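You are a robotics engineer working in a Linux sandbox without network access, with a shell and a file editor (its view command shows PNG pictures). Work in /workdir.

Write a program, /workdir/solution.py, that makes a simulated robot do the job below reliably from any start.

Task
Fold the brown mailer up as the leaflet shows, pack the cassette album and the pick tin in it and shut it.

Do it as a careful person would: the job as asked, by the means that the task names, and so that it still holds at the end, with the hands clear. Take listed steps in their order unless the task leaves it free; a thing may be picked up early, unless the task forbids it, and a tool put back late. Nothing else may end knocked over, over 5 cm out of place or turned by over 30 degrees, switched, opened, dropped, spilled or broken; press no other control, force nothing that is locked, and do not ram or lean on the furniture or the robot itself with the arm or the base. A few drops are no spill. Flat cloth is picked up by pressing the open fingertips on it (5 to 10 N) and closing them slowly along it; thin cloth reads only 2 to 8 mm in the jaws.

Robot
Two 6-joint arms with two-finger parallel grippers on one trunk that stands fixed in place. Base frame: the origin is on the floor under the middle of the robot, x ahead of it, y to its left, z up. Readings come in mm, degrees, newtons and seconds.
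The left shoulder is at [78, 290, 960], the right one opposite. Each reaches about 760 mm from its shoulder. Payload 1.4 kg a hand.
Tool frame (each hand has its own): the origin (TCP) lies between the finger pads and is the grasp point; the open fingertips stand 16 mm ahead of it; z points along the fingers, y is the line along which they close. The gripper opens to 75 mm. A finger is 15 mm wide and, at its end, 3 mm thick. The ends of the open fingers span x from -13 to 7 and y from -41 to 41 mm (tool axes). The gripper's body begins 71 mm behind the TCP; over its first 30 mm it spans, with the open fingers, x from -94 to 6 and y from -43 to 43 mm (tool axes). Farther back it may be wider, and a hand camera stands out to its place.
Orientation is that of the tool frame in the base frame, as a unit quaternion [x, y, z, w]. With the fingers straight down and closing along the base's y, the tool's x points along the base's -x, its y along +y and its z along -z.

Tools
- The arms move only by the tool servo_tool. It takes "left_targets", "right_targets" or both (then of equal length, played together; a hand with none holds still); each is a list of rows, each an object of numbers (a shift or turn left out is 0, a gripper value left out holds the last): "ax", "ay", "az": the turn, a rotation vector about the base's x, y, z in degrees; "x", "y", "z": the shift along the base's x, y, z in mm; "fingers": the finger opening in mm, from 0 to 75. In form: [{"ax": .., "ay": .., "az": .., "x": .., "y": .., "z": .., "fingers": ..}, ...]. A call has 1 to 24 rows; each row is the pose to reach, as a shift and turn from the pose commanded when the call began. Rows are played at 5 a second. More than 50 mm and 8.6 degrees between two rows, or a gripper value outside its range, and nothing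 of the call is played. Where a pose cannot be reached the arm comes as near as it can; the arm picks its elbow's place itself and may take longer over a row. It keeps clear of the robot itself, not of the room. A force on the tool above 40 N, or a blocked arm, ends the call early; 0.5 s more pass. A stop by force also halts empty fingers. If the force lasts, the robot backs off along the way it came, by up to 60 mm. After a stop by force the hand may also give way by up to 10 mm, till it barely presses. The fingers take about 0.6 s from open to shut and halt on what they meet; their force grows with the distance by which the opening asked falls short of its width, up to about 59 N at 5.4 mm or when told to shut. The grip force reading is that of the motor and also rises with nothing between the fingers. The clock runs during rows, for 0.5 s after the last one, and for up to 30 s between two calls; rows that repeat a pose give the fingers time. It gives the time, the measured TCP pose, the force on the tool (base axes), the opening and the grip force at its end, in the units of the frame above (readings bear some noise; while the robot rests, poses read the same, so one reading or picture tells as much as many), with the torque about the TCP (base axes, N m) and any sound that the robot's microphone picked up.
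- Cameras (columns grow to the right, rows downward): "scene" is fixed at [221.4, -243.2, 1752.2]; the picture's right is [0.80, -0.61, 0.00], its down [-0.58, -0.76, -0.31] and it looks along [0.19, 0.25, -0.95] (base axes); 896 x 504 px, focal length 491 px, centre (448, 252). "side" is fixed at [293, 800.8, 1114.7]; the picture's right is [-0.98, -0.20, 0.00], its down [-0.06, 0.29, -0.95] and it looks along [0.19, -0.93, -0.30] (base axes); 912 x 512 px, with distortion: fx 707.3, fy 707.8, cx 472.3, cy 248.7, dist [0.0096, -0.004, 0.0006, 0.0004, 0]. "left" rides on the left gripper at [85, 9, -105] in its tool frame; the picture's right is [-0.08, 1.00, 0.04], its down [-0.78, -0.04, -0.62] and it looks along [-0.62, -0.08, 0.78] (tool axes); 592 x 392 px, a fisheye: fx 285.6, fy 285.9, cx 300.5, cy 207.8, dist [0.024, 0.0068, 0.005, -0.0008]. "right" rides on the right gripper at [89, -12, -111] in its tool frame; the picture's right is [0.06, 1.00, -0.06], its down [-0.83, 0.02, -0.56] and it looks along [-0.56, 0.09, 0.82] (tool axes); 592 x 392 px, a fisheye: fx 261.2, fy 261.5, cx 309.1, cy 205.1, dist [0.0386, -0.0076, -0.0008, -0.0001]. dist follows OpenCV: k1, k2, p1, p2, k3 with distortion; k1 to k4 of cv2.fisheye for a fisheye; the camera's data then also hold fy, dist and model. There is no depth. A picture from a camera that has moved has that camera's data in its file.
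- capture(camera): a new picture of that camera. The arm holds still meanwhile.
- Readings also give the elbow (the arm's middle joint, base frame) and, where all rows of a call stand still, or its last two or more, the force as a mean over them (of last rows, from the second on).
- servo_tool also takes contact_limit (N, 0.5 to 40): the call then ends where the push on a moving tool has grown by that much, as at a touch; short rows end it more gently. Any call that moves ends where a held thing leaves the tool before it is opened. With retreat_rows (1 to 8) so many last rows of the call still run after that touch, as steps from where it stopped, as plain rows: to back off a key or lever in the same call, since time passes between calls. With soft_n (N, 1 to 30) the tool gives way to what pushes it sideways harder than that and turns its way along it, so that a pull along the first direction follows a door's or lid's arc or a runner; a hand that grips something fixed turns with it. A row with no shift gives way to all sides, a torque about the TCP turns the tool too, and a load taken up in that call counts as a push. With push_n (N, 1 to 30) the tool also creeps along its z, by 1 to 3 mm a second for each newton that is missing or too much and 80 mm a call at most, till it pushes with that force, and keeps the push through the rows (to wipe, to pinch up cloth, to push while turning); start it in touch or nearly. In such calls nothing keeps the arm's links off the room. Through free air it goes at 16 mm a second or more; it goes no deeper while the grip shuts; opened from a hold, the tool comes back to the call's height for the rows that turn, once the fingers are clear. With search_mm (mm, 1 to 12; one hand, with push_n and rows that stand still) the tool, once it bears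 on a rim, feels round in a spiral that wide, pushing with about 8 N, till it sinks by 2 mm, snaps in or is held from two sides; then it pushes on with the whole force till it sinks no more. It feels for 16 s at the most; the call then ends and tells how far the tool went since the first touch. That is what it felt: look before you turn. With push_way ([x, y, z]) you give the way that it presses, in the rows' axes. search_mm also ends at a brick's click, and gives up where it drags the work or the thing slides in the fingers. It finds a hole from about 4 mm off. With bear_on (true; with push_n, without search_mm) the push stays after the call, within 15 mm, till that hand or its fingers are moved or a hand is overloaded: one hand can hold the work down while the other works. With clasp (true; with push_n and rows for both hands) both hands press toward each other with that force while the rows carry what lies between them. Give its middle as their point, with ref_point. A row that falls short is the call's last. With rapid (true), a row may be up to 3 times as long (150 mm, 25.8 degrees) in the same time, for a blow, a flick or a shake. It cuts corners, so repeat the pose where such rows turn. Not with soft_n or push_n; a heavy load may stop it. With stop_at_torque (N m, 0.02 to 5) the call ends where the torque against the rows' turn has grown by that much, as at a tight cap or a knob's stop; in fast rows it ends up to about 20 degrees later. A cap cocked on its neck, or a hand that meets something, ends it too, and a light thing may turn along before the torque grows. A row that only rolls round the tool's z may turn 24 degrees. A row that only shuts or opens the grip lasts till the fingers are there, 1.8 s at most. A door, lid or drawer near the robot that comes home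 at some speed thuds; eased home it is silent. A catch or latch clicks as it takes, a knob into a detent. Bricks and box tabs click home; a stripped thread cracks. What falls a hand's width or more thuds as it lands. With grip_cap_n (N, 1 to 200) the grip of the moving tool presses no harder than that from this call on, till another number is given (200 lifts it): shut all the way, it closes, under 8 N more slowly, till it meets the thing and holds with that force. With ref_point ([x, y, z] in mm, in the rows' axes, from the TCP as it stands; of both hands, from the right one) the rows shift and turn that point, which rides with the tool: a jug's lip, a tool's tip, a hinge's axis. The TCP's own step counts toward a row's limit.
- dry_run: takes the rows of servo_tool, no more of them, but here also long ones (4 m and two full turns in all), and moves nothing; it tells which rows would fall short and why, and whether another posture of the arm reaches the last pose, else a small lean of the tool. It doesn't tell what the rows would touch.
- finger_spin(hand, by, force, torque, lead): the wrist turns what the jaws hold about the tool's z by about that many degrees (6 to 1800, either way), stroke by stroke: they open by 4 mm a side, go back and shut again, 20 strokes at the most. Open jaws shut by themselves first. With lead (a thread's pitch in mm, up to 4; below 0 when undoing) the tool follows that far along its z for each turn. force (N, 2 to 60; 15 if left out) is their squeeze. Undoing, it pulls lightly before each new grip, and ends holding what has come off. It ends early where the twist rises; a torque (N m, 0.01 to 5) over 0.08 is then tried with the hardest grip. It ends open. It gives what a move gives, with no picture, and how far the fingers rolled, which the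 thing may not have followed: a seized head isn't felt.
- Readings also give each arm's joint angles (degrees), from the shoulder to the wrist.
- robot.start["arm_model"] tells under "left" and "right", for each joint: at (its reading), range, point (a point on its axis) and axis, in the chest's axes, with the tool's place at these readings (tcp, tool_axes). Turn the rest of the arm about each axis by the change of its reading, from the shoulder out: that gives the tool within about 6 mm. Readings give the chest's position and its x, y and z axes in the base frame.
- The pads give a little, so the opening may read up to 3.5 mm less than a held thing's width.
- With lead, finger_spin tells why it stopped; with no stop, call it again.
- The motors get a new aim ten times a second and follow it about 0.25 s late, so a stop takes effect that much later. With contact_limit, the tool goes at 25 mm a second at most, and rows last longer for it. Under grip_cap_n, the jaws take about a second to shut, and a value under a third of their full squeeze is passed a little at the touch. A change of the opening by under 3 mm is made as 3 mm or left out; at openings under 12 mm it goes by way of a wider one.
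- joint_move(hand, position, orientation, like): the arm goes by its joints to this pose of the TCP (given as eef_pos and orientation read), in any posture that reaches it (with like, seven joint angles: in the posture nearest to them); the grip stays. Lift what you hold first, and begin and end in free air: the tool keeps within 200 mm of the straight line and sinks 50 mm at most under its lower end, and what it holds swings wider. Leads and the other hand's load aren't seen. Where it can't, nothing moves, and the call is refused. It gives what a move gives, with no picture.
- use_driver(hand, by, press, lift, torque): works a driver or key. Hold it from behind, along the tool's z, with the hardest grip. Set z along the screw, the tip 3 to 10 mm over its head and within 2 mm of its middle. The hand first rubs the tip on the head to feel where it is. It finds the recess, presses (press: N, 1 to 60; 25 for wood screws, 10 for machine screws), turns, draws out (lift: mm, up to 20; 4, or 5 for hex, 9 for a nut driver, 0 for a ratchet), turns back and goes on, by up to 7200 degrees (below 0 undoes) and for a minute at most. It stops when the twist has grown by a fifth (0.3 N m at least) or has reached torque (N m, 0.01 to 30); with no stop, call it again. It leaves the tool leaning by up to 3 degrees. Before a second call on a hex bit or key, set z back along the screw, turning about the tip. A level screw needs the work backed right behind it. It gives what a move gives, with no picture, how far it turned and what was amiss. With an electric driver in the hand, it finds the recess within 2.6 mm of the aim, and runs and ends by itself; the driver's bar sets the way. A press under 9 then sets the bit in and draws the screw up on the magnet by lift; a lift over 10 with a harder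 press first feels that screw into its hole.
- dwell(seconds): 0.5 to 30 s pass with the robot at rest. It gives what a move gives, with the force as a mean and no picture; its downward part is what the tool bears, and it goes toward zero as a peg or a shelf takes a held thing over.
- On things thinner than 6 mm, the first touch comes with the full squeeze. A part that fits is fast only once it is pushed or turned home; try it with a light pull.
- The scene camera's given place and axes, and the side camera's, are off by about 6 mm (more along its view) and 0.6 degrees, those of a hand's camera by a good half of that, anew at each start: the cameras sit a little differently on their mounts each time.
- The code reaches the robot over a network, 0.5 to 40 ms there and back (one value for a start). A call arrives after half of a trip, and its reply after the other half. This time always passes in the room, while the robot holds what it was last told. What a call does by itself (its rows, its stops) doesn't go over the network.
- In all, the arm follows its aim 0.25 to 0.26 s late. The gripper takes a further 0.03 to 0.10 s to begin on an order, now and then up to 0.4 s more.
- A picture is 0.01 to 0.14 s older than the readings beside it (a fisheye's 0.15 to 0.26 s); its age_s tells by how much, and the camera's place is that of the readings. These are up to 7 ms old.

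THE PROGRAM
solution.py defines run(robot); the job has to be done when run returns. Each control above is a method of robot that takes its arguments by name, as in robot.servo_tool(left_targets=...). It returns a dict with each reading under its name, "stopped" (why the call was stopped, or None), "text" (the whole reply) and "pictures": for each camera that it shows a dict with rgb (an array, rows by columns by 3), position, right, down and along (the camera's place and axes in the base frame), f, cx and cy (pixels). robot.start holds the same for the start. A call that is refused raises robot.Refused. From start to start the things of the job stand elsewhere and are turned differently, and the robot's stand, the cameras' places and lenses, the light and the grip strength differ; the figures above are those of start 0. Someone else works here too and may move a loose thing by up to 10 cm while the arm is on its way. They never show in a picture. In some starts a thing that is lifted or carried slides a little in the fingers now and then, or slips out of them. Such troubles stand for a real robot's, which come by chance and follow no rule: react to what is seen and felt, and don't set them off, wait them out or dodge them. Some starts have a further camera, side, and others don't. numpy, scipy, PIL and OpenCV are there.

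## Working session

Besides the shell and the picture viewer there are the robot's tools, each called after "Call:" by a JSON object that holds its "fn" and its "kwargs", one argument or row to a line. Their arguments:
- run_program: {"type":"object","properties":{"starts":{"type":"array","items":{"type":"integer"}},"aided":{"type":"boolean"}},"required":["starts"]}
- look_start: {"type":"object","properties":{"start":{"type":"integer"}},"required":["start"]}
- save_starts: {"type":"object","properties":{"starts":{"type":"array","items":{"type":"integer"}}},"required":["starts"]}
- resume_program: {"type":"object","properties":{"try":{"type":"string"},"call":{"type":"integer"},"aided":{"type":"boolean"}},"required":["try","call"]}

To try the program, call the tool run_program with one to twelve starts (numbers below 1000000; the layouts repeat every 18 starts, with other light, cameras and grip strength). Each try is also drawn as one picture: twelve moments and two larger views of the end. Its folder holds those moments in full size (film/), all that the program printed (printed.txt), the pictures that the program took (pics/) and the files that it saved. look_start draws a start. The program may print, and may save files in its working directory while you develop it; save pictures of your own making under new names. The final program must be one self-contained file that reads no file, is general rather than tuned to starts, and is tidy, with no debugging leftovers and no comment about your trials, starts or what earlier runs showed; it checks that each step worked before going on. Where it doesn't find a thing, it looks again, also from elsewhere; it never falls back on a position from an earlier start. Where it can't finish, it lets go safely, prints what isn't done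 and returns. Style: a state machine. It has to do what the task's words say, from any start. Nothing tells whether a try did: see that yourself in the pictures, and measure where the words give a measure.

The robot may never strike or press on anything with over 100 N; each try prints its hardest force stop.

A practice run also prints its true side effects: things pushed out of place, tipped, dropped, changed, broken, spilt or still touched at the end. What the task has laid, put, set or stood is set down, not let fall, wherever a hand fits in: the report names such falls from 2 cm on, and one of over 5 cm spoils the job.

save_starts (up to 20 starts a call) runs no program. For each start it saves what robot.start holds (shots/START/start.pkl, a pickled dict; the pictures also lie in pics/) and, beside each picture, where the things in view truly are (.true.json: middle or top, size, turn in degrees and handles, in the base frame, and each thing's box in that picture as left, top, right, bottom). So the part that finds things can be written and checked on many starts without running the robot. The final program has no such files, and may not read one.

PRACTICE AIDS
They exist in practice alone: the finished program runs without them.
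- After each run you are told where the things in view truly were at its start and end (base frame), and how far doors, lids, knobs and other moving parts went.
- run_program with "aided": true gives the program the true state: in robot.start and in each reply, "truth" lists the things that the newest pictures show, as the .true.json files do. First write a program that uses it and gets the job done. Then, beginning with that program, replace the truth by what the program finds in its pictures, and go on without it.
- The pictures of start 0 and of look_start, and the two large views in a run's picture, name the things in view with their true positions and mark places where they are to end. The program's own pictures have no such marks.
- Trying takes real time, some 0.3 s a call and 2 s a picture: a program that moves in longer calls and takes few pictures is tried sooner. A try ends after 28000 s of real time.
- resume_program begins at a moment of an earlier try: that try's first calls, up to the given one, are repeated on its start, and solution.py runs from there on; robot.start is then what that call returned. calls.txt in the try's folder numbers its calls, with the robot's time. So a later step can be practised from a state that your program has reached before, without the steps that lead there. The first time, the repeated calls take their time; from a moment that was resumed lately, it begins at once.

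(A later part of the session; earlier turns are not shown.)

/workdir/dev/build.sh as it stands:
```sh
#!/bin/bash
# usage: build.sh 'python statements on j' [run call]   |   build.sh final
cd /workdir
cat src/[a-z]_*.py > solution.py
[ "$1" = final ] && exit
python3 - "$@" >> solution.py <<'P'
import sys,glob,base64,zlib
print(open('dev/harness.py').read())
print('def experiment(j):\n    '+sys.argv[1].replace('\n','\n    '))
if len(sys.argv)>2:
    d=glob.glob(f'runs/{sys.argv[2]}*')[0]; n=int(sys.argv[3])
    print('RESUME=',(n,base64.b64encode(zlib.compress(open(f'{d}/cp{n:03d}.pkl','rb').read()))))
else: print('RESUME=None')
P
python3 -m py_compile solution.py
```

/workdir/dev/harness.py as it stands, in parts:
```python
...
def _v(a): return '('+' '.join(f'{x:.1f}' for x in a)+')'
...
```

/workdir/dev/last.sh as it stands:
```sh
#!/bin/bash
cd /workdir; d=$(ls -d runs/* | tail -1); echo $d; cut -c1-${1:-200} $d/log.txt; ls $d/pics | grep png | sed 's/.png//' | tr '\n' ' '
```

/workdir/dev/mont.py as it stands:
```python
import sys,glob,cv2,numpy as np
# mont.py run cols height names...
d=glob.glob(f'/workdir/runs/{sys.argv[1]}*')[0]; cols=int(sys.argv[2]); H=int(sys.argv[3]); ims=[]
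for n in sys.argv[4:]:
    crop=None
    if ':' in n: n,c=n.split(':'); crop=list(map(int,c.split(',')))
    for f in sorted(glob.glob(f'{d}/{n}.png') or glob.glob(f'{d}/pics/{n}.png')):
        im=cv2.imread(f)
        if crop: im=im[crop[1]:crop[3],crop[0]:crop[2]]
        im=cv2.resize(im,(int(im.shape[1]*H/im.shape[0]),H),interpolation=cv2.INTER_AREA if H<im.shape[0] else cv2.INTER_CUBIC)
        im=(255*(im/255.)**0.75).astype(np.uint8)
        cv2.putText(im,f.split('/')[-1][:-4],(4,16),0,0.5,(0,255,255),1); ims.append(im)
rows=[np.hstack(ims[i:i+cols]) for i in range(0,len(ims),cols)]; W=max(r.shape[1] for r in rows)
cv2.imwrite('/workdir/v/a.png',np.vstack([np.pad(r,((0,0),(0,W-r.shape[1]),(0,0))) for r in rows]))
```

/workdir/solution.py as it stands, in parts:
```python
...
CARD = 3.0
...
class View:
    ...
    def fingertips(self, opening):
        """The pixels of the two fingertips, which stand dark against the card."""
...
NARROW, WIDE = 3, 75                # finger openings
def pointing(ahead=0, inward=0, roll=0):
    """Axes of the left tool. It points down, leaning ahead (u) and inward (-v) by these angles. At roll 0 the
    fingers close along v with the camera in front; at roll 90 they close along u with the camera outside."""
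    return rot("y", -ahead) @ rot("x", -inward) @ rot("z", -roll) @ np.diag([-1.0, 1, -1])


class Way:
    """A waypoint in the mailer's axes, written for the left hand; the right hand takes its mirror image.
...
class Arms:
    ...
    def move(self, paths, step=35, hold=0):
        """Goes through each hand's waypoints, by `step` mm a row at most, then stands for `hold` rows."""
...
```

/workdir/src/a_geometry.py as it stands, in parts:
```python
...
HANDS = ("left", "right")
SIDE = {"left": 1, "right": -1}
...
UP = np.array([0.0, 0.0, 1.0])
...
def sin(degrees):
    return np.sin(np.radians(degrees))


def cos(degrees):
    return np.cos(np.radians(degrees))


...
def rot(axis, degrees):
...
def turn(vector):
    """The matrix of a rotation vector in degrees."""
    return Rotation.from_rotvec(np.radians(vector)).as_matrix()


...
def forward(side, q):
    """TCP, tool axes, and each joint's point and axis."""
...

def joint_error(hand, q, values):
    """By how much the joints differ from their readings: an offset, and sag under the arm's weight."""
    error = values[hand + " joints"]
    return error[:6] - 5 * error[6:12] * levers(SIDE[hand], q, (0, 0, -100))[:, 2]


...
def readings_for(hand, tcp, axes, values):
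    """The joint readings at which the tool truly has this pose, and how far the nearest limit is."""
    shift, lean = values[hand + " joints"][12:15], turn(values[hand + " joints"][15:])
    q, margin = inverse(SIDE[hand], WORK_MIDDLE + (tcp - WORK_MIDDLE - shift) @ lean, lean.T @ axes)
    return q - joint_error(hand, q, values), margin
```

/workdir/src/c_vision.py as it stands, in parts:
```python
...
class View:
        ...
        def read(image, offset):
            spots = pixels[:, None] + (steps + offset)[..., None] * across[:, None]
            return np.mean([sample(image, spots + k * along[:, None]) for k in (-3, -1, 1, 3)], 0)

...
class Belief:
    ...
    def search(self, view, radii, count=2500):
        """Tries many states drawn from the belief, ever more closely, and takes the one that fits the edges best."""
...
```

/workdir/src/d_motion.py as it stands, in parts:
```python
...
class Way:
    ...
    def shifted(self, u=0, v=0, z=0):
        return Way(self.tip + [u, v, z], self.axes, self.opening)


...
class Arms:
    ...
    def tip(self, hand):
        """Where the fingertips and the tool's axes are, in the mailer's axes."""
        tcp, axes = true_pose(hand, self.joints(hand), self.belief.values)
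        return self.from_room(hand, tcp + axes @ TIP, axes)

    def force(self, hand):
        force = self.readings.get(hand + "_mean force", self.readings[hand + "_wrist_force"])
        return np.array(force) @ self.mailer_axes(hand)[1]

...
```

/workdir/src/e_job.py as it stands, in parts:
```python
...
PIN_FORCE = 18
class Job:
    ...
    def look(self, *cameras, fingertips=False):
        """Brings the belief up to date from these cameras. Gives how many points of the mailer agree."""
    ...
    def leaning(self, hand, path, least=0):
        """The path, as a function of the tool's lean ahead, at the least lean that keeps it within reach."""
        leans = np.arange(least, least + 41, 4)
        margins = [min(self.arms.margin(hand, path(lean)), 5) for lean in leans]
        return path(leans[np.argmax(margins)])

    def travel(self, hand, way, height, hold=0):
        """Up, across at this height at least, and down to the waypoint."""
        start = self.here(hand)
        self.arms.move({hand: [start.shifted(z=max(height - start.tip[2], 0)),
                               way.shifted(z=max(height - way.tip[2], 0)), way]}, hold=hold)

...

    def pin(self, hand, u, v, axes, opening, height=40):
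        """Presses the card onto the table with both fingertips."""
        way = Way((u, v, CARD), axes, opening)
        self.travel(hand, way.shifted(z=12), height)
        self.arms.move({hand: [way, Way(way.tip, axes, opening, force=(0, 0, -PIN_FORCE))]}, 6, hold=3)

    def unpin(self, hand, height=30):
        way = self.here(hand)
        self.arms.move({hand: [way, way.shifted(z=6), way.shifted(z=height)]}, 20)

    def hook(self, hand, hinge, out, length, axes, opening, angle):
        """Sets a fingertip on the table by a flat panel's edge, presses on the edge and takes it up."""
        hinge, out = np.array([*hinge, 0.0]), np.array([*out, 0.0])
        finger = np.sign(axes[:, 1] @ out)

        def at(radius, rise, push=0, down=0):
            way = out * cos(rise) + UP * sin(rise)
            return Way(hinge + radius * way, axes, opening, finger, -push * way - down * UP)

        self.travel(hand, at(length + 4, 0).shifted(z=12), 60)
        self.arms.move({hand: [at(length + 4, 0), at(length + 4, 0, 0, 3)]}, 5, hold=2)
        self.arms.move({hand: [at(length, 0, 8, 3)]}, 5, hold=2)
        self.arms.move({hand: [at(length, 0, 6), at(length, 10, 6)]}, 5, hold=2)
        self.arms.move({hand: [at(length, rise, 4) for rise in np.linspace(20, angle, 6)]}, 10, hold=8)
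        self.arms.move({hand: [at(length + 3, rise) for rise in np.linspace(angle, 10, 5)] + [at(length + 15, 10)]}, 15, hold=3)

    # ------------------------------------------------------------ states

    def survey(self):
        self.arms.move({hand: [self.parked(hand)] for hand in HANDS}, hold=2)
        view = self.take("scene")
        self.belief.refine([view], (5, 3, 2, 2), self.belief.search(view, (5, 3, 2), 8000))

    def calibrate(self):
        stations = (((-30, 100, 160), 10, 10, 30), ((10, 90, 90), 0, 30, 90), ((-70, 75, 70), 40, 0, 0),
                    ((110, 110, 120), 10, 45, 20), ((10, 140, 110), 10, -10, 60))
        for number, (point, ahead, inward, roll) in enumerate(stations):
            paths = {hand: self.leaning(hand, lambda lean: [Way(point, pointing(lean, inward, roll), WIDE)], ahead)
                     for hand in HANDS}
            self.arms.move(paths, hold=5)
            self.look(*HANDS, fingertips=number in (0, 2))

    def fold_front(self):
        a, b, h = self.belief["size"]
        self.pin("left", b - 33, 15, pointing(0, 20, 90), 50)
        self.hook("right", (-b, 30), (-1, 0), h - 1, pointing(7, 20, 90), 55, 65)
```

```bash
cd /workdir && cat > dev/t9.py <<'E'
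import pickle,re
from scipy.optimize import least_squares
exec(open('src/a_geometry.py').read())
np.set_printoptions(precision=0,suppress=True,linewidth=200)
D=pickle.load(open('runs/016_start2/dry.pkl','rb')); p=[];R=[];J=[]
for Q,t in D:
    m=re.search(r"\(row (\d+): the arm would meet the robot's body; short by ([\d.]+)",t)
    if m and int(m[1])>1:
        k=int(m[1])-1; f=min(float(m[2])/15,1); q=Q[k]+f*(Q[k-1]-Q[k]); a,b,P,S=forward(-1,q); p.append(a);R.append(b);J.append(P)
p=np.array(p);R=np.array(R);J=np.array(J)
def sdf(X,x):
    d=np.stack([X[...,0]-135,np.maximum(x[0]-X[...,2],X[...,2]-x[1])],-1); a=np.linalg.norm(np.maximum(d,0),axis=-1)+np.minimum(d.max(-1),0)
    return np.minimum(a,np.hypot(X[...,0]-x[2],X[...,1])-x[3])
def parts(x):
    S=x[4:16].reshape(3,4); o=[sdf(p+R@s[:3],x)-s[3] for s in S]+[sdf(J[:,3],x)-x[16],sdf(J[:,4],x)-x[17]]
    return np.array(o)
rng=np.random.default_rng(0); best=[]
for i in range(40):
    x0=np.array([860,919,20,30, 87,-7,-107,50, 60,0,-150,40, -20,0,-90,50, 60,50.])+rng.normal(size=18)*20
    o=least_squares(lambda x:np.r_[parts(x).min(0)/3,(x-x0)/100],x0,loss='cauchy'); best.append((o.cost,o.x))
best.sort(key=lambda a:a[0])
for c,x in best[:3]: r=parts(x); print(round(c,1),x,np.bincount(r.argmin(0)),np.percentile(r.min(0),[0,5,25,50,75,95,100]))
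r=parts(best[0][1]).min(0)
for i in np.argsort(-np.abs(r))[:6]: print(r[i].round(),p[i],J[i,2],J[i,3],J[i,4])
E
python3 dev/t9.py
```

```text
43.8 [ 798.  847.   60.  -31.  157.  -11.   44.  -10.   95.   -5. -123.   36.  -61.   -5.  -42.  100.   77.   57.] [ 7 29 41 20  7] [-11.  -5.  -1.   0.   2.  17.  74.]
44.2 [ 799.  847.  -43.    2.  128.  -95.   18.   23.   94.   -5. -123.   37.  -64.   -6.  -39.  102.   77.   58.] [ 8 29 39 19  9] [-34.  -8.  -2.   0.   2.  11.  70.]
46.9 [ 800.  846.   44.  -13.  126.  -94.   17.   24.   92.   -6. -121.   40.  -63.   11.  -50.   84.   77.   58.] [ 9 32 35 19  9] [-33.  -6.  -1.   0.   2.  19.  93.]
74.0 [ 178. -306.  957.] [ -94. -275. 1157.] [ 151. -315. 1202.] [ 157. -316. 1128.]
38.0 [ 200. -288.  887.] [  66. -301. 1224.] [ 283. -353. 1106.] [ 266. -349. 1034.]
34.0 [ 456. -136.  747.] [ 254. -125. 1068.] [ 245. -133.  816.] [297. -87. 790.]
32.0 [ 263. -279.  906.] [-175. -319. 1025.] [  74. -299. 1063.] [ 131. -294. 1016.]
25.0 [ 211. -243.  935.] [  32. -437. 1170.] [  81. -197. 1110.] [  83. -187. 1037.]
17.0 [ 194. -129.  808.] [ 106. -258. 1221.] [ 240. -133. 1048.] [ 243. -131.  974.]
```

```bash
cd /workdir && python3 - <<'E'
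s=open('dev/t9.py').read()
s=s[:s.index('def sdf')]+'''
def sdf(X,x):
    d=np.stack([X[...,0]-x[2],np.maximum(x[0]-X[...,2],X[...,2]-x[1])],-1); a=np.linalg.norm(np.maximum(d,0),axis=-1)+np.minimum(d.max(-1),0)
    return np.minimum(a,np.hypot(X[...,0]-x[3],X[...,1])-20)
def parts(x):
    S=x[4:12].reshape(2,4); o=[sdf(p+R@s[:3],x)-s[3] for s in S]+[sdf(J[:,3],x)-x[12],sdf(J[:,4],x)-x[13]]
    return np.array(o)
rng=np.random.default_rng(0); best=[]
for i in range(40):
    x0=np.array([700,850,160,0, 87,-7,-107,25, 0,0,0,20, 50,40.])
    o=least_squares(lambda x:np.r_[parts(x).min(0)/3,(x-x0)/100],x0+rng.normal(size=14)*20,loss='cauchy'); best.append((o.cost,o.x))
best.sort(key=lambda a:a[0])
for c,x in best[:3]: r=parts(x); print(round(c,1),x,np.bincount(r.argmin(0)),np.percentile(r.min(0),[0,5,25,50,75,95,100]))
r=parts(best[0][1]).min(0)
for i in np.argsort(-np.abs(r))[:8]: print(r[i].round(),p[i],J[i,2],J[i,3],J[i,4])
'''
open('dev/t9.py','w').write(s)
E
python3 dev/t9.py; python3 dev/mont.py 015 2 420 012_scene 000_side
```

```text
57.9 [ 799.  841.  126.  -62.   97.   -3. -123.   44.  -67.   -9.  -37.  115.   87.   68.] [32 44 20  8] [-14.  -8.  -1.   0.   3.  33. 109.]
57.9 [ 799.  841.  126.  -62.   97.   -3. -123.   44.  -67.   -9.  -37.  115.   87.   68.] [32 44 20  8] [-14.  -8.  -1.   0.   3.  33. 109.]
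57.9 [ 799.  841.  126.  -62.   97.   -3. -123.   44.  -67.   -9.  -37.  115.   87.   68.] [32 44 20  8] [-14.  -8.  -1.   0.   3.  33. 109.]
109.0 [ 238. -191.  950.] [ -87. -334. 1161.] [ 159. -277. 1161.] [ 201. -267. 1100.]
86.0 [ 223. -259.  919.] [ -37. -325. 1195.] [ 206. -263. 1164.] [ 223. -258. 1092.]
66.0 [ 178. -306.  957.] [ -94. -275. 1157.] [ 151. -315. 1202.] [ 157. -316. 1128.]
55.0 [ 222. -170.  874.] [  41. -301. 1221.] [ 240. -291. 1066.] [ 252. -290.  993.]
40.0 [ 200. -288.  887.] [  66. -301. 1224.] [ 283. -353. 1106.] [ 266. -349. 1034.]
33.0 [ 456. -136.  747.] [ 254. -125. 1068.] [ 245. -133.  816.] [297. -87. 790.]
32.0 [ 197. -251.  926.] [  49. -292. 1222.] [ 214. -421. 1082.] [ 181. -395. 1021.]
32.0 [ 263. -279.  906.] [-175. -319. 1025.] [  74. -299. 1063.] [ 131. -294. 1016.]
```

View /workdir/v/a.png

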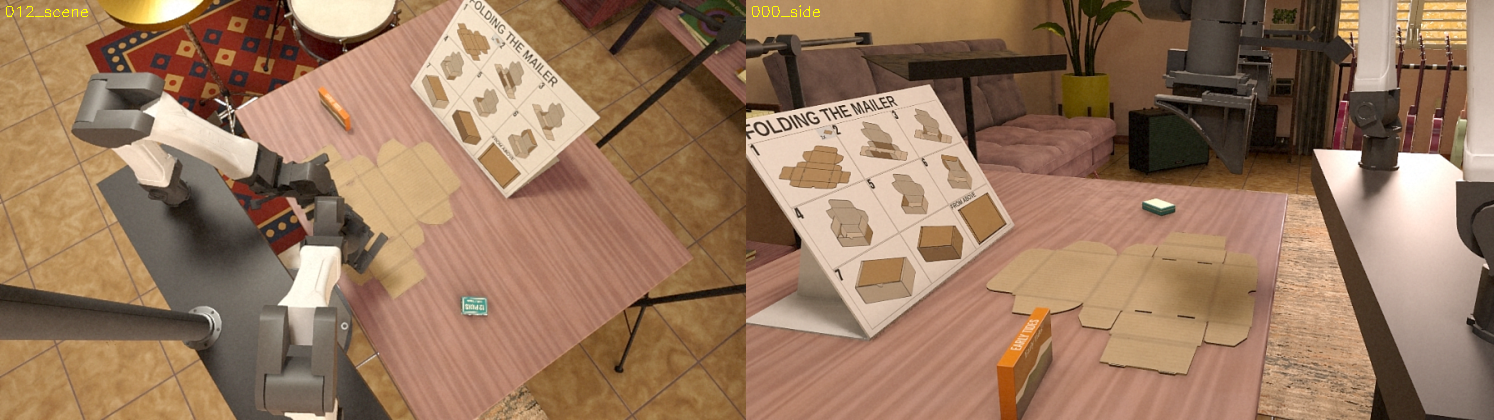

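```bash
cd /workdir
python3 - <<'E'
s=open('/workdir/src/a_geometry.py').read()
s=s.replace('''def joint_error(''','''def beam_clearance(side, q):
    """How far camera, hand and wrist are from the beam that carries the arms."""
    tcp, axes, points, _ = forward(side, q)
    balls = np.array([tcp + axes @ [95, 0, -123], tcp + axes @ [-64, 0, -39], points[3], points[4]])
    beyond = np.maximum([balls[:, 0] - 135, np.abs(balls[:, 2] - 823) - 24], 0)
    return np.min(np.hypot(*beyond) - [42, 104, 82, 62])


def joint_error(''').replace("return q - joint_error(hand, q, values), margin","return q - joint_error(hand, q, values), min(margin, beam_clearance(SIDE[hand], q) / 2)")
open('/workdir/src/a_geometry.py','w').write(s)
s=open('/workdir/src/e_job.py').read()
s=s[:s.index('    def calibrate')]+'''    def calibrate(self):
        stations = (((-20, 100, 160), 5, 10, 30), ((10, 90, 90), 0, 30, 90), ((140, 75, 70), 30, 0, 0),
                    ((110, 110, 125), 10, 45, 20), ((20, 140, 110), 5, -10, 70))
        for number, (point, ahead, inward, roll) in enumerate(stations):
            paths = {hand: self.leaning(hand, lambda lean: [Way(point, pointing(lean, inward, roll), WIDE)], ahead)
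                     for hand in HANDS}
            self.arms.move(paths, hold=5)
            self.look(*HANDS, fingertips=number in (0, 2))

    def hook_wing(self):
        a, b, h = self.belief["size"]
        u = b + 1.83 * h + 9
        self.pin("left", self.leaning("left", lambda lean: [Way((u - 25, 35, CARD), pointing(lean), WIDE)], 5)[0])
        axes = self.leaning("right", lambda lean: [Way((u, a - 30, 50), pointing(lean, 7))], 5)[0].axes
        self.hook("right", (u, a - 11), (0, 1), 0.83 * h, axes, 55, 95)
        self.unpin("left")

    def raise_back(self):
        a, b, h = self.belief["size"]
        self.pin("left", Way((-12, 55, CARD), pointing(0, 20, 90), 65))
        radius = 1.83 * h

        def at(rise, lean, v=a - 2):
            return Way((b + radius * cos(rise), v, 5 + radius * sin(rise)), rot("z", lean) @ pointing(0, 58, lean))

        lean = 15
        self.travel("right", at(0, lean, a + 45), 60)
        self.arms.move({"right": [at(0, lean)]}, 8, hold=2)
        for first in (0, 20, 50, 80):
            self.arms.move({"right": [at(rise, lean) for rise in np.arange(first + 10, max(first + 21, first and first + 31), 10)]}, 15, hold=2)
'''
s=s.replace('''    def pin(self, hand, u, v, axes, opening, height=40):
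        """Presses the card onto the table with both fingertips."""
        way = Way((u, v, CARD), axes, opening)
''','''    def pin(self, hand, way, height=40):
        """Presses the card onto the table with both fingertips."""
''').replace("Way(way.tip, axes, opening, force=(0, 0, -PIN_FORCE))","Way(way.tip, way.axes, way.opening, force=(0, 0, -PIN_FORCE))")
s=s.replace('''[at(length + 3, rise) for rise in np.linspace(angle, 10, 5)] + [at(length + 15, 10)]}, 15, hold=3)''','''[at(length + 12, angle - 15)]}, 15, hold=3)''')
open('/workdir/src/e_job.py','w').write(s)
E
dev/build.sh 'j.survey(); j.calibrate(); j.hook_wing(); snap("side","right")'
```

```text
(no output)
```

Call:
{"fn": "run_program", "kwargs": {
  "starts": [0],
  "aided": true
}}

```text
start 0: the program ran to its end; ended at 48 s after 28 calls; force stops 0; side effects: none; picture: runs/017_start0/film.png
truly, at the start (base frame, mm): brown mailer middle [386.0, 23.0, 739.0], turned -93.0 degrees; cassette album middle [509.0, 304.0, 771.0], turned -88.0 degrees; brown mailer inside top [390.0, 23.0, 740.0], turned -93.0 degrees; pick tin middle [470.0, -324.0, 746.0], turned 140.0 degrees; brown mailer left front ear middle [308.0, 147.0, 739.0], turned to -0.0 degrees (shut 90.0, open 0.0); brown mailer left outer wall middle [393.0, 151.0, 739.0], turned to -0.0 degrees (shut 90.0, open 0.0); brown mailer left wall top middle [394.0, 183.0, 739.0], turned to 0.0 degrees (shut 90.0, open 0.0); brown mailer front wall middle [301.0, 27.0, 739.0], turned to 0.0 degrees (shut 90.0, open 0.0); brown mailer left inner wall middle [396.0, 215.0, 739.0], turned to 0.0 degrees (shut 90.0, open 0.0); brown mailer left back ear middle [477.0, 139.0, 739.0], turned to 0.0 degrees (shut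 90.0, open 0.0); brown mailer back wall middle [472.0, 19.0, 739.0], turned to -0.0 degrees (shut 90.0, open 0.0); brown mailer right front ear middle [296.0, -93.0, 739.0], turned to -0.0 degrees (shut 90.0, open 0.0); brown mailer right outer wall middle [380.0, -104.0, 739.0], turned to -0.0 degrees (shut 90.0, open 0.0); brown mailer left lid wing middle [562.0, 123.0, 739.0], turned to 0.0 degrees (shut 90.0, open 0.0); brown mailer lid middle [556.0, 15.0, 739.0], turned to -0.0 degrees (shut 90.0, open 0.0); brown mailer right wall top middle [378.0, -137.0, 739.0], turned to 0.0 degrees (shut 90.0, open 0.0)
truly, at the end (base frame, mm): brown mailer middle [387.0, 23.0, 739.0], turned -93.0 degrees; cassette album middle [509.0, 304.0, 771.0], turned -88.0 degrees; brown mailer inside top [390.0, 23.0, 741.0], turned -93.0 degrees; pick tin middle [470.0, -324.0, 746.0], turned 140.0 degrees; brown mailer lid middle [556.0, 15.0, 739.0], turned to 0.0 degrees (shut 90.0, open 0.0); brown mailer right lid wing middle [552.0, -93.0, 740.0], turned to 3.1 degrees (shut 90.0, open 0.0); brown mailer back wall middle [472.0, 19.0, 739.0], turned to -0.0 degrees (shut 90.0, open 0.0); brown mailer left lid wing middle [562.0, 123.0, 739.0], turned to 0.1 degrees (shut 90.0, open 0.0); brown mailer left back ear middle [477.0, 139.0, 739.0], turned to 0.1 degrees (shut 90.0, open 0.0); brown mailer tuck flap middle [636.0, 11.0, 739.0], turned to 0.0 degrees (shut 90.0, open 0.0); brown mailer right back ear middle [465.0, -101.0, 739.0], turned to 0.0 degrees (shut 90.0, open 0.0); brown mailer left outer wall middle [393.0, 151.0, 739.0], turned to 0.0 degrees (shut 90.0, open 0.0); brown mailer right outer wall middle [380.0, -104.0, 739.0], turned to -0.0 degrees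 (shut 90.0, open 0.0); brown mailer left wall top middle [394.0, 183.0, 739.0], turned to -0.0 degrees (shut 90.0, open 0.0); brown mailer right wall top middle [379.0, -137.0, 739.0], turned to -0.0 degrees (shut 90.0, open 0.0); brown mailer right inner wall middle [377.0, -169.0, 739.0], turned to -0.0 degrees (shut 90.0, open 0.0)
truly, parts that move: brown mailer left front ear turns from 90 (shut) to 0 (open) degrees: -0 at the start, -0 to -0 on the way, -0 at the end; brown mailer left outer wall turns from 90 (shut) to 0 (open) degrees: -0 at the start, -0 to -0 on the way, 0 at the end; brown mailer left wall top turns from 90 (shut) to 0 (open) degrees: 0 at the start, 0 to 0 on the way, -0 at the end; brown mailer front wall turns from 90 (shut) to 0 (open) degrees: 0 at the start, 0 to 0 on the way, 0 at the end; brown mailer left inner wall turns from 90 (shut) to 0 (open) degrees: 0 at the start, 0 to 0 on the way, -0 at the end; brown mailer left back ear turns from 90 (shut) to 0 (open) degrees: 0 at the start, 0 to 0.1 on the way, 0.1 at the end; brown mailer back wall turns from 90 (shut) to 0 (open) degrees: -0 at the start, -0 to -0 on the way, -0 at the end; brown mailer right front ear turns from 90 (shut) to 0 (open) degrees: -0 at the start, -0 to -0 on the way, -0 at the end
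```

```bash
cd /workdir && dev/last.sh | tail -n +9
```

```text
12 calibrate l(110.9 111.6 124.4) e(0.9 1.6 -0.6) F(-0.4 -0.0 0.7) r(109.3 111.2 122.5) e(-0.7 1.2 -2.5) F(2.3 -0.3 -0.3)  
14 LOOK ('left', 'right') (385.5 28.1 -2.7)  420 | 
15 calibrate l(21.3 138.8 109.4) e(1.3 -1.2 -0.6) F(0.7 -0.1 -0.5) r(18.6 141.5 109.0) e(-1.4 1.5 -1.0) F(-0.6 0.8 0.5)  
17 LOOK ('left', 'right') (385.2 28.2 -2.7)  302 | 
18 travel l(149.2 36.4 14.2) e(-0.1 1.4 -0.8) F(-0.9 -0.7 0.6)  
19 pin l(149.5 36.9 -0.0) e(0.2 1.9 -3.0) F(-2.2 -1.7 20.9)  
20 travel r(168.8 116.2 13.2) e(-4.5 3.1 -2.0) F(-2.8 1.2 0.8)  
21 hook r(170.4 114.3 2.2) e(-2.9 1.1 -1.0) F(-1.4 0.8 4.2)  
22 hook r(169.6 103.7 3.4) e(-3.7 -5.5 0.2) F(-1.0 6.6 4.0)  
23 hook r(170.7 103.8 9.8) e(-2.6 -4.6 -2.0) F(2.0 3.7 -1.3)  rlw=5
24 hook r(170.9 62.7 49.6) e(-2.4 7.1 -2.6) F(-2.9 4.9 3.0)  bm=[387,23,739]-93/0 rlw=3
   ?? 25 ['right hand out of reach, approached as far as the arm can: row 1 (row 1: the arm would meet the other arm; short by 10.0 mm and 1.0 degrees)']
25 hook r(171.2 63.5 50.2) e(-2.1 -7.1 -13.3) F(-3.3 3.9 0.3)  
   ?? 26 ['left hand out of reach, approached as far as the arm can: row 4 (row 4: the arm would meet the other arm; short by 13.0 mm and 0.0 degrees)']
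26 unpin l(153.8 38.7 16.9) e(4.3 1.5 -13.0) F(2.1 -0.0 -1.5)  
28 snap ('side', 'right') 
END bm=[387,23,739]-93/0 ca=[509,304,771]-88/0 pt=[470,-324,746]140/0 rlw=3
000_left 000_right 000_scene 000_side 002_scene 004_left 005_right 008_left 009_right 012_left 013_right 015_left 016_right 019_left 020_right 034_side 035_right 
```

```bash
cd /workdir && python3 dev/mont.py 017 2 420 034_side:150,100,650,400 035_right
```

```text
(no output)
```

View /workdir/v/a.png

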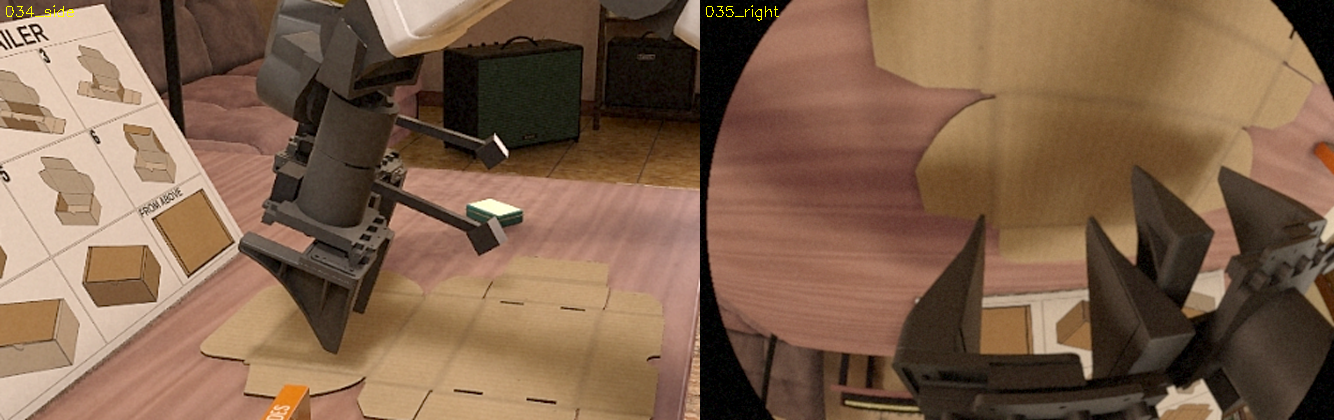

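```bash
cd /workdir && cat > /tmp/x.py <<'E'
global log
A=j.arms; a,b,h=j.belief["size"]; u=b+1.83*h+9; L=.83*h; real=log; log=lambda *a:0
hinge=np.array([u,a-11,0]); out=np.array([0,1.,0]); T=j.robot.T
def at(axes,radius,rise,push=0,down=0):
    way=out*cos(rise)+UP*sin(rise); return Way(hinge+radius*way,axes,55,1,-push*way-down*UP)
for ahead,inward,push,down in [(21,7,2,3),(21,7,4,3),(21,7,6,3),(21,7,2,7),(21,7,4,7),(21,15,2,3),(21,15,4,3),(21,15,4,7),(21,25,3,5),(35,7,2,3),(35,7,4,5),(35,15,3,5)]:
    R=pointing(ahead,inward); o=f"{ahead,inward,push,down}: {T['rlw']['now']}"
    A.move({"right":[at(R,L+3,0).shifted(z=12)]},20)
    A.move({"right":[at(R,L+3,0),at(R,L+3,0,0,down),at(R,L,0,push+down,down)]},5,hold=2); p,Q=A.tip("right"); o+=_v(p+Q[:,1]*27.5)+_v(A.force("right"))
    for rise in (5,12,25):
        A.move({"right":[at(R,L,rise,push)]},5,hold=2); p,Q=A.tip("right"); p=p+Q[:,1]*27.5; o+=f" | z{p[2]:.1f} edge{L*sin(T['rlw']['now']):.1f} F{A.force('right')[1]:.1f}"
    A.move({"right":[at(R,L+8,25),at(R,L+8,35),Way(hinge+[0,L-8,25],R,55,1),Way(hinge+[0,L-8,3],R,55,1,(0,0,-2)),Way(hinge+[0,L-8,12],R,55,1)]},12)
    real(o)
log=real
E
dev/build.sh "$(cat /tmp/x.py)" 017 20
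```

```text
(no output)
```

Call:
{"fn": "resume_program", "kwargs": {
  "try": "017_start0",
  "call": 20,
  "aided": true
}}

```text
start 0: the program ran to its end; ended at 148 s after 72 calls; force stops 0; side effects: order lid is still touched; order right dust is still touched; picture: runs/018_start0/film.png
truly, at the start (base frame, mm): brown mailer middle [386.0, 23.0, 739.0], turned -93.0 degrees; cassette album middle [509.0, 304.0, 771.0], turned -88.0 degrees; brown mailer inside top [390.0, 23.0, 740.0], turned -93.0 degrees; pick tin middle [470.0, -324.0, 746.0], turned 140.0 degrees; brown mailer left front ear middle [308.0, 147.0, 739.0], turned to -0.0 degrees (shut 90.0, open 0.0); brown mailer left outer wall middle [393.0, 151.0, 739.0], turned to -0.0 degrees (shut 90.0, open 0.0); brown mailer left wall top middle [394.0, 183.0, 739.0], turned to 0.0 degrees (shut 90.0, open 0.0); brown mailer front wall middle [301.0, 27.0, 739.0], turned to 0.0 degrees (shut 90.0, open 0.0); brown mailer left inner wall middle [396.0, 215.0, 739.0], turned to 0.0 degrees (shut 90.0, open 0.0); brown mailer left back ear middle [477.0, 139.0, 739.0], turned to 0.0 degrees (shut 90.0, open 0.0); brown mailer back wall middle [472.0, 19.0, 739.0], turned to -0.0 degrees (shut 90.0, open 0.0); brown mailer right front ear middle [296.0, -93.0, 739.0], turned to -0.0 degrees (shut 90.0, open 0.0); brown mailer right outer wall middle [380.0, -104.0, 739.0], turned to -0.0 degrees (shut 90.0, open 0.0); brown mailer left lid wing middle [562.0, 123.0, 739.0], turned to 0.0 degrees (shut 90.0, open 0.0); brown mailer lid middle [556.0, 15.0, 739.0], turned to -0.0 degrees (shut 90.0, open 0.0); brown mailer right wall top middle [378.0, -137.0,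 739.0], turned to 0.0 degrees (shut 90.0, open 0.0)
truly, at the end (base frame, mm): brown mailer middle [387.0, 23.0, 739.0], turned -93.0 degrees; cassette album middle [509.0, 304.0, 771.0], turned -88.0 degrees; brown mailer inside top [391.0, 23.0, 741.0], turned -93.0 degrees; pick tin middle [470.0, -324.0, 746.0], turned 140.0 degrees; brown mailer right lid wing middle [552.0, -93.0, 741.0], turned to 4.7 degrees (shut 90.0, open 0.0); brown mailer lid middle [556.0, 15.0, 739.0], turned to 0.0 degrees (shut 90.0, open 0.0); brown mailer back wall middle [472.0, 19.0, 739.0], turned to -0.0 degrees (shut 90.0, open 0.0); brown mailer left lid wing middle [563.0, 123.0, 739.0], turned to 0.2 degrees (shut 90.0, open 0.0); brown mailer right back ear middle [465.0, -101.0, 739.0], turned to 0.0 degrees (shut 90.0, open 0.0); brown mailer left back ear middle [477.0, 139.0, 739.0], turned to 0.1 degrees (shut 90.0, open 0.0); brown mailer tuck flap middle [637.0, 11.0, 739.0], turned to 0.0 degrees (shut 90.0, open 0.0); brown mailer right outer wall middle [381.0, -104.0, 739.0], turned to -0.0 degrees (shut 90.0, open 0.0); brown mailer right wall top middle [379.0, -137.0, 739.0], turned to -0.0 degrees (shut 90.0, open 0.0); brown mailer left outer wall middle [393.0, 151.0, 739.0], turned to 0.0 degrees (shut 90.0, open 0.0); brown mailer right inner wall middle [378.0, -169.0, 739.0], turned to -0.0 degrees (shut 90.0, open 0.0); brown mailer left wall top middle [394.0, 183.0, 739.0], turned to -0.0 degrees (shut 90.0, open 0.0)
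truly, parts that move: brown mailer left front ear turns from 90 (shut) to 0 (open) degrees: -0 at the start, -0 to -0 on the way, -0 at the end; brown mailer left outer wall turns from 90 (shut) to 0 (open) degrees: -0 at the start, -0 to -0 on the way, 0 at the end; brown mailer left wall top turns from 90 (shut) to 0 (open) degrees: 0 at the start, 0 to 0 on the way, -0 at the end; brown mailer front wall turns from 90 (shut) to 0 (open) degrees: 0 at the start, 0 to 0 on the way, 0 at the end; brown mailer left inner wall turns from 90 (shut) to 0 (open) degrees: 0 at the start, 0 to 0 on the way, 0 at the end; brown mailer left back ear turns from 90 (shut) to 0 (open) degrees: 0 at the start, 0 to 0.1 on the way, 0.1 at the end; brown mailer back wall turns from 90 (shut) to 0 (open) degrees: -0 at the start, -0 to -0 on the way, -0 at the end; brown mailer right front ear turns from 90 (shut) to 0 (open) degrees: -0 at the start, -0 to -0 on the way, -0 at the end
```

```bash
cd /workdir && dev/last.sh
```

```text
runs/018_start0
(21, 7, 2, 3): 0.0(170.9 133.0 -0.1)(-3.3 3.5 3.5) | z3.2 edge1.3 F0.2 | z9.4 edge0.8 F0.2 | z20.7 edge0.8 F0.5
(21, 7, 4, 3): 0.9(170.0 131.5 -0.1)(-1.9 5.6 3.6) | z3.8 edge2.7 F3.3 | z7.4 edge6.1 F3.4 | z19.9 edge0.1 F0.6
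(21, 7, 6, 3): 0.1(170.6 130.2 0.3)(-0.9 7.2 3.6) | z3.0 edge0.9 F4.9 | z8.4 edge6.4 F4.4 | z18.2 edge16.4 F4.9
(21, 7, 2, 7): 3.2(169.6 134.2 -0.9)(0.0 8.0 9.1) | z4.2 edge4.9 F0.9 | z7.8 edge7.8 F0.9 | z19.6 edge4.5 F-0.3
(21, 7, 4, 7): 3.2(169.8 129.7 -0.6)(-2.7 9.4 6.7) | z3.0 edge4.0 F2.5 | z7.3 edge8.0 F3.1 | z17.1 edge17.6 F2.4
(21, 15, 2, 3): 3.9(170.5 132.6 -0.0)(-3.4 4.6 4.2) | z3.2 edge4.6 F1.4 | z10.7 edge9.8 F1.4 | z20.1 edge5.5 F0.0
(21, 15, 4, 3): 4.0(171.1 131.6 0.0)(-3.1 6.4 4.3) | z3.4 edge4.5 F3.0 | z9.4 edge10.7 F1.8 | z18.1 edge19.0 F1.8
(21, 15, 4, 7): 4.8(169.4 129.9 -0.4)(-3.5 10.0 8.6) | z3.5 edge5.3 F3.3 | z7.9 edge9.7 F2.6 | z16.8 edge18.4 F1.8
(21, 25, 3, 5): 5.3(170.5 131.1 0.3)(-3.4 7.0 6.8) | z4.4 edge6.4 F2.6 | z8.6 edge10.7 F2.0 | z19.4 edge6.0 F0.4
(35, 7, 2, 3): 5.3(171.3 136.7 0.1)(-4.5 5.8 6.4) | z2.9 edge4.9 F1.2 | z7.9 edge9.5 F0.9 | z19.6 edge6.3 F0.3
(35, 7, 4, 5): 5.2(170.1 134.3 -0.2)(-4.6 8.9 10.0) | z2.8 edge4.7 F2.6 | z7.5 edge9.2 F2.5 | z16.5 edge18.0 F2.3
(35, 15, 3, 5): 5.4(170.6 136.9 -0.1)(-5.6 9.5 10.5) | z2.9 edge4.6 F1.3 | z7.9 edge9.2 F1.2 | z17.7 edge17.7 F1.7
END bm=[387,23,739]-93/0 ca=[509,304,771]-88/0 pt=[470,-324,746]140/0 rlw=5ls: cannot access 'runs/018_start0/pics': No such file or directory
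```

```bash
cd /workdir && python3 - <<'E'
s=open('/workdir/src/e_job.py').read()
a=s.index('    def hook(self'); b=s.index('    # ------------------------------------------------------------ states')
s=s[:a]+'''    def hook(self, hand, hinge, out, length, axes, angle, opening=55, lean=18):
        """Sets a fingertip on the table by a flat panel's edge, presses on the edge and takes it up.
        A first small lift leaves the edge a little off the table, where the second has a sure hold."""
        hinge, out = np.array([*hinge, 0.0]), np.array([*out, 0.0])
        finger = np.sign(axes[:, 1] @ out)

        def at(radius, rise, push=0, down=0):
            way = out * cos(rise) + UP * sin(rise)
            leant = turn(np.cross(UP, out) * (7 + lean * min(rise / 50, 1))) @ axes
            return Way(hinge + radius * way, leant, opening, finger, -push * way - down * UP)

        self.travel(hand, at(length + 4, 0).shifted(z=12), 60)
        seat = [at(length + 4, 0), at(length + 4, 0, 0, 4), at(length, 0, 10, 4), at(length, 0, 7), at(length, 12, 7)]
        self.arms.move({hand: seat + [at(length + 4, 10)] + seat}, 5)
        self.arms.move({hand: [at(length, rise, 7 * cos(min(rise, 75))) for rise in np.linspace(20, angle, 7)]}, 10, hold=8)
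        self.arms.move({hand: [at(length, rise) for rise in np.linspace(angle, 30, 4)] + [at(length + 15, 30)]}, 15, hold=4)

'''+s[b:]
s=s.replace("Way((u - 25, 35, CARD)","Way((u - 15, 40, CARD)").replace("pointing(lean, 7))], 5)[0].axes","pointing(lean))], 5)[0].axes").replace("axes, 55, 95)","axes, 95)")
open('/workdir/src/e_job.py','w').write(s)
E
sed -i 's/ls $d\/pics/ls $d\/pics 2>\/dev\/null/' dev/last.sh
dev/build.sh 'j.hook_wing(); snap("right"); j.raise_back(); snap("side","right","left","scene")' 017 17
```

```text
(no output)
```

Call:
{"fn": "resume_program", "kwargs": {
  "try": "017_start0",
  "call": 17,
  "aided": true
}}

```text
start 0: the program ran to its end; ended at 72 s after 21 calls; force stops 0; side effects: order is still touched; picture: runs/019_start0/film.png
truly, at the start (base frame, mm): brown mailer middle [386.0, 23.0, 739.0], turned -93.0 degrees; cassette album middle [509.0, 304.0, 771.0], turned -88.0 degrees; brown mailer inside top [390.0, 23.0, 740.0], turned -93.0 degrees; pick tin middle [470.0, -324.0, 746.0], turned 140.0 degrees; brown mailer left front ear middle [308.0, 147.0, 739.0], turned to -0.0 degrees (shut 90.0, open 0.0); brown mailer left outer wall middle [393.0, 151.0, 739.0], turned to -0.0 degrees (shut 90.0, open 0.0); brown mailer left wall top middle [394.0, 183.0, 739.0], turned to 0.0 degrees (shut 90.0, open 0.0); brown mailer front wall middle [301.0, 27.0, 739.0], turned to 0.0 degrees (shut 90.0, open 0.0); brown mailer left inner wall middle [396.0, 215.0, 739.0], turned to 0.0 degrees (shut 90.0, open 0.0); brown mailer left back ear middle [477.0, 139.0, 739.0], turned to 0.0 degrees (shut 90.0, open 0.0); brown mailer back wall middle [472.0, 19.0, 739.0], turned to -0.0 degrees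 (shut 90.0, open 0.0); brown mailer right front ear middle [296.0, -93.0, 739.0], turned to -0.0 degrees (shut 90.0, open 0.0); brown mailer right outer wall middle [380.0, -104.0, 739.0], turned to -0.0 degrees (shut 90.0, open 0.0); brown mailer left lid wing middle [562.0, 123.0, 739.0], turned to 0.0 degrees (shut 90.0, open 0.0); brown mailer lid middle [556.0, 15.0, 739.0], turned to -0.0 degrees (shut 90.0, open 0.0); brown mailer right wall top middle [378.0, -137.0, 739.0], turned to 0.0 degrees (shut 90.0, open 0.0)
truly, at the end (base frame, mm): brown mailer middle [387.0, 23.0, 739.0], turned -93.0 degrees; cassette album middle [509.0, 304.0, 771.0], turned -88.0 degrees; brown mailer inside top [390.0, 23.0, 740.0], turned -93.0 degrees; pick tin middle [470.0, -324.0, 746.0], turned 140.0 degrees; brown mailer left outer wall middle [393.0, 151.0, 739.0], turned to 0.0 degrees (shut 90.0, open 0.0); brown mailer front wall middle [301.0, 27.0, 739.0], turned to 0.0 degrees (shut 90.0, open 0.0); brown mailer left front ear middle [308.0, 147.0, 739.0], turned to 0.0 degrees (shut 90.0, open 0.0); brown mailer left wall top middle [394.0, 183.0, 739.0], turned to -0.0 degrees (shut 90.0, open 0.0); brown mailer back wall middle [472.0, 19.0, 739.0], turned to 0.0 degrees (shut 90.0, open 0.0); brown mailer left back ear middle [477.0, 139.0, 739.0], turned to 0.1 degrees (shut 90.0, open 0.0); brown mailer right outer wall middle [380.0, -104.0, 739.0], turned to 0.0 degrees (shut 90.0, open 0.0); brown mailer right wall top middle [379.0, -137.0, 739.0], turned to -0.0 degrees (shut 90.0, open 0.0); brown mailer right back ear middle [465.0, -101.0, 739.0], turned to 0.0 degrees (shut 90.0, open 0.0); brown mailer left inner wall middle [396.0, 215.0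, 739.0], turned to -0.0 degrees (shut 90.0, open 0.0); brown mailer right inner wall middle [377.0, -169.0, 739.0], turned to -0.0 degrees (shut 90.0, open 0.0); brown mailer right front ear middle [297.0, -93.0, 739.0], turned to 0.0 degrees (shut 90.0, open 0.0)
truly, parts that move: brown mailer left front ear turns from 90 (shut) to 0 (open) degrees: -0 at the start, -0 to -0 on the way, 0 at the end; brown mailer left outer wall turns from 90 (shut) to 0 (open) degrees: -0 at the start, -0 to -0 on the way, 0 at the end; brown mailer left wall top turns from 90 (shut) to 0 (open) degrees: 0 at the start, 0 to 0 on the way, -0 at the end; brown mailer front wall turns from 90 (shut) to 0 (open) degrees: 0 at the start, 0 to 0 on the way, 0 at the end; brown mailer left inner wall turns from 90 (shut) to 0 (open) degrees: 0 at the start, 0 to 0 on the way, -0 at the end; brown mailer left back ear turns from 90 (shut) to 0 (open) degrees: 0 at the start, 0 to 0.1 on the way, 0.1 at the end; brown mailer back wall turns from 90 (shut) to 0 (open) degrees: -0 at the start, -0 to 9.1 on the way, 0 at the end; brown mailer right front ear turns from 90 (shut) to 0 (open) degrees: -0 at the start, -0 to -0 on the way, 0 at the end
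```

```bash
cd /workdir && dev/last.sh
```

```text
runs/019_start0
18 travel l(158.6 41.9 13.3) e(-0.6 1.9 -1.7) F(-0.1 -0.5 -0.5)  bm=[386,23,739]-93/0 ca=[509,304,771]-88/0 pt=[470,-324,746]140/0
19 pin l(159.7 42.1 -0.1) e(0.4 2.1 -3.1) F(-0.9 -2.2 21.3)  
20 travel r(172.3 114.5 13.2) e(-2.0 1.3 -2.2) F(0.2 -1.0 0.4)  
22 hook r(174.2 105.3 13.3) e(-0.1 -3.1 -2.3) F(2.2 2.2 -1.4)  rlw=8
23 hook r(173.0 64.0 57.0) e(-1.3 6.0 -3.7) F(-2.8 2.7 1.0)  rlw=87
24 hook r(173.0 116.8 38.6) e(-1.3 0.2 -1.9) F(2.4 -1.0 -0.7)  rlw=46
25 unpin l(166.0 42.5 29.4) e(6.3 0.3 -0.4) F(0.6 -0.7 0.1)  bm=[387,23,739]-93/0
26 snap ('right',) 
27 travel l(-14.1 56.3 13.9) e(-2.1 1.3 -1.1) F(-0.1 -0.2 0.6)  
28 pin l(-12.2 56.4 2.8) e(-0.2 1.4 -0.2) F(-4.8 2.2 26.1)  
29 travel r(163.3 144.5 4.4) e(-2.0 1.3 -0.6) F(-2.6 -0.4 1.0)  
30 raise_back r(164.6 96.5 3.5) e(-0.6 0.3 -1.5) F(-2.5 2.2 0.9)  rlw=51
31 raise_back r(157.9 98.8 36.0) e(-0.8 2.6 -6.1) F(2.5 0.5 -2.7)  B=9 L=3 rlw=64
32 raise_back r(125.7 96.7 83.8) e(-0.8 0.5 -4.4) F(1.7 -0.4 -1.0)  B=0 L=0 rlw=46
33 raise_back r(72.9 96.1 110.7) e(-2.7 -0.1 -1.2) F(1.4 0.0 -0.9)  
34 raise_back r(17.9 96.1 106.2) e(-1.7 -0.1 -0.8) F(1.2 0.1 -0.9)  
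38 snap ('side', 'right', 'left', 'scene') 
END bm=[387,23,739]-93/0 ca=[509,304,771]-88/0 pt=[470,-324,746]140/0 rlw=46
022_right 035_right 047_side 048_right 049_left 050_scene 
```

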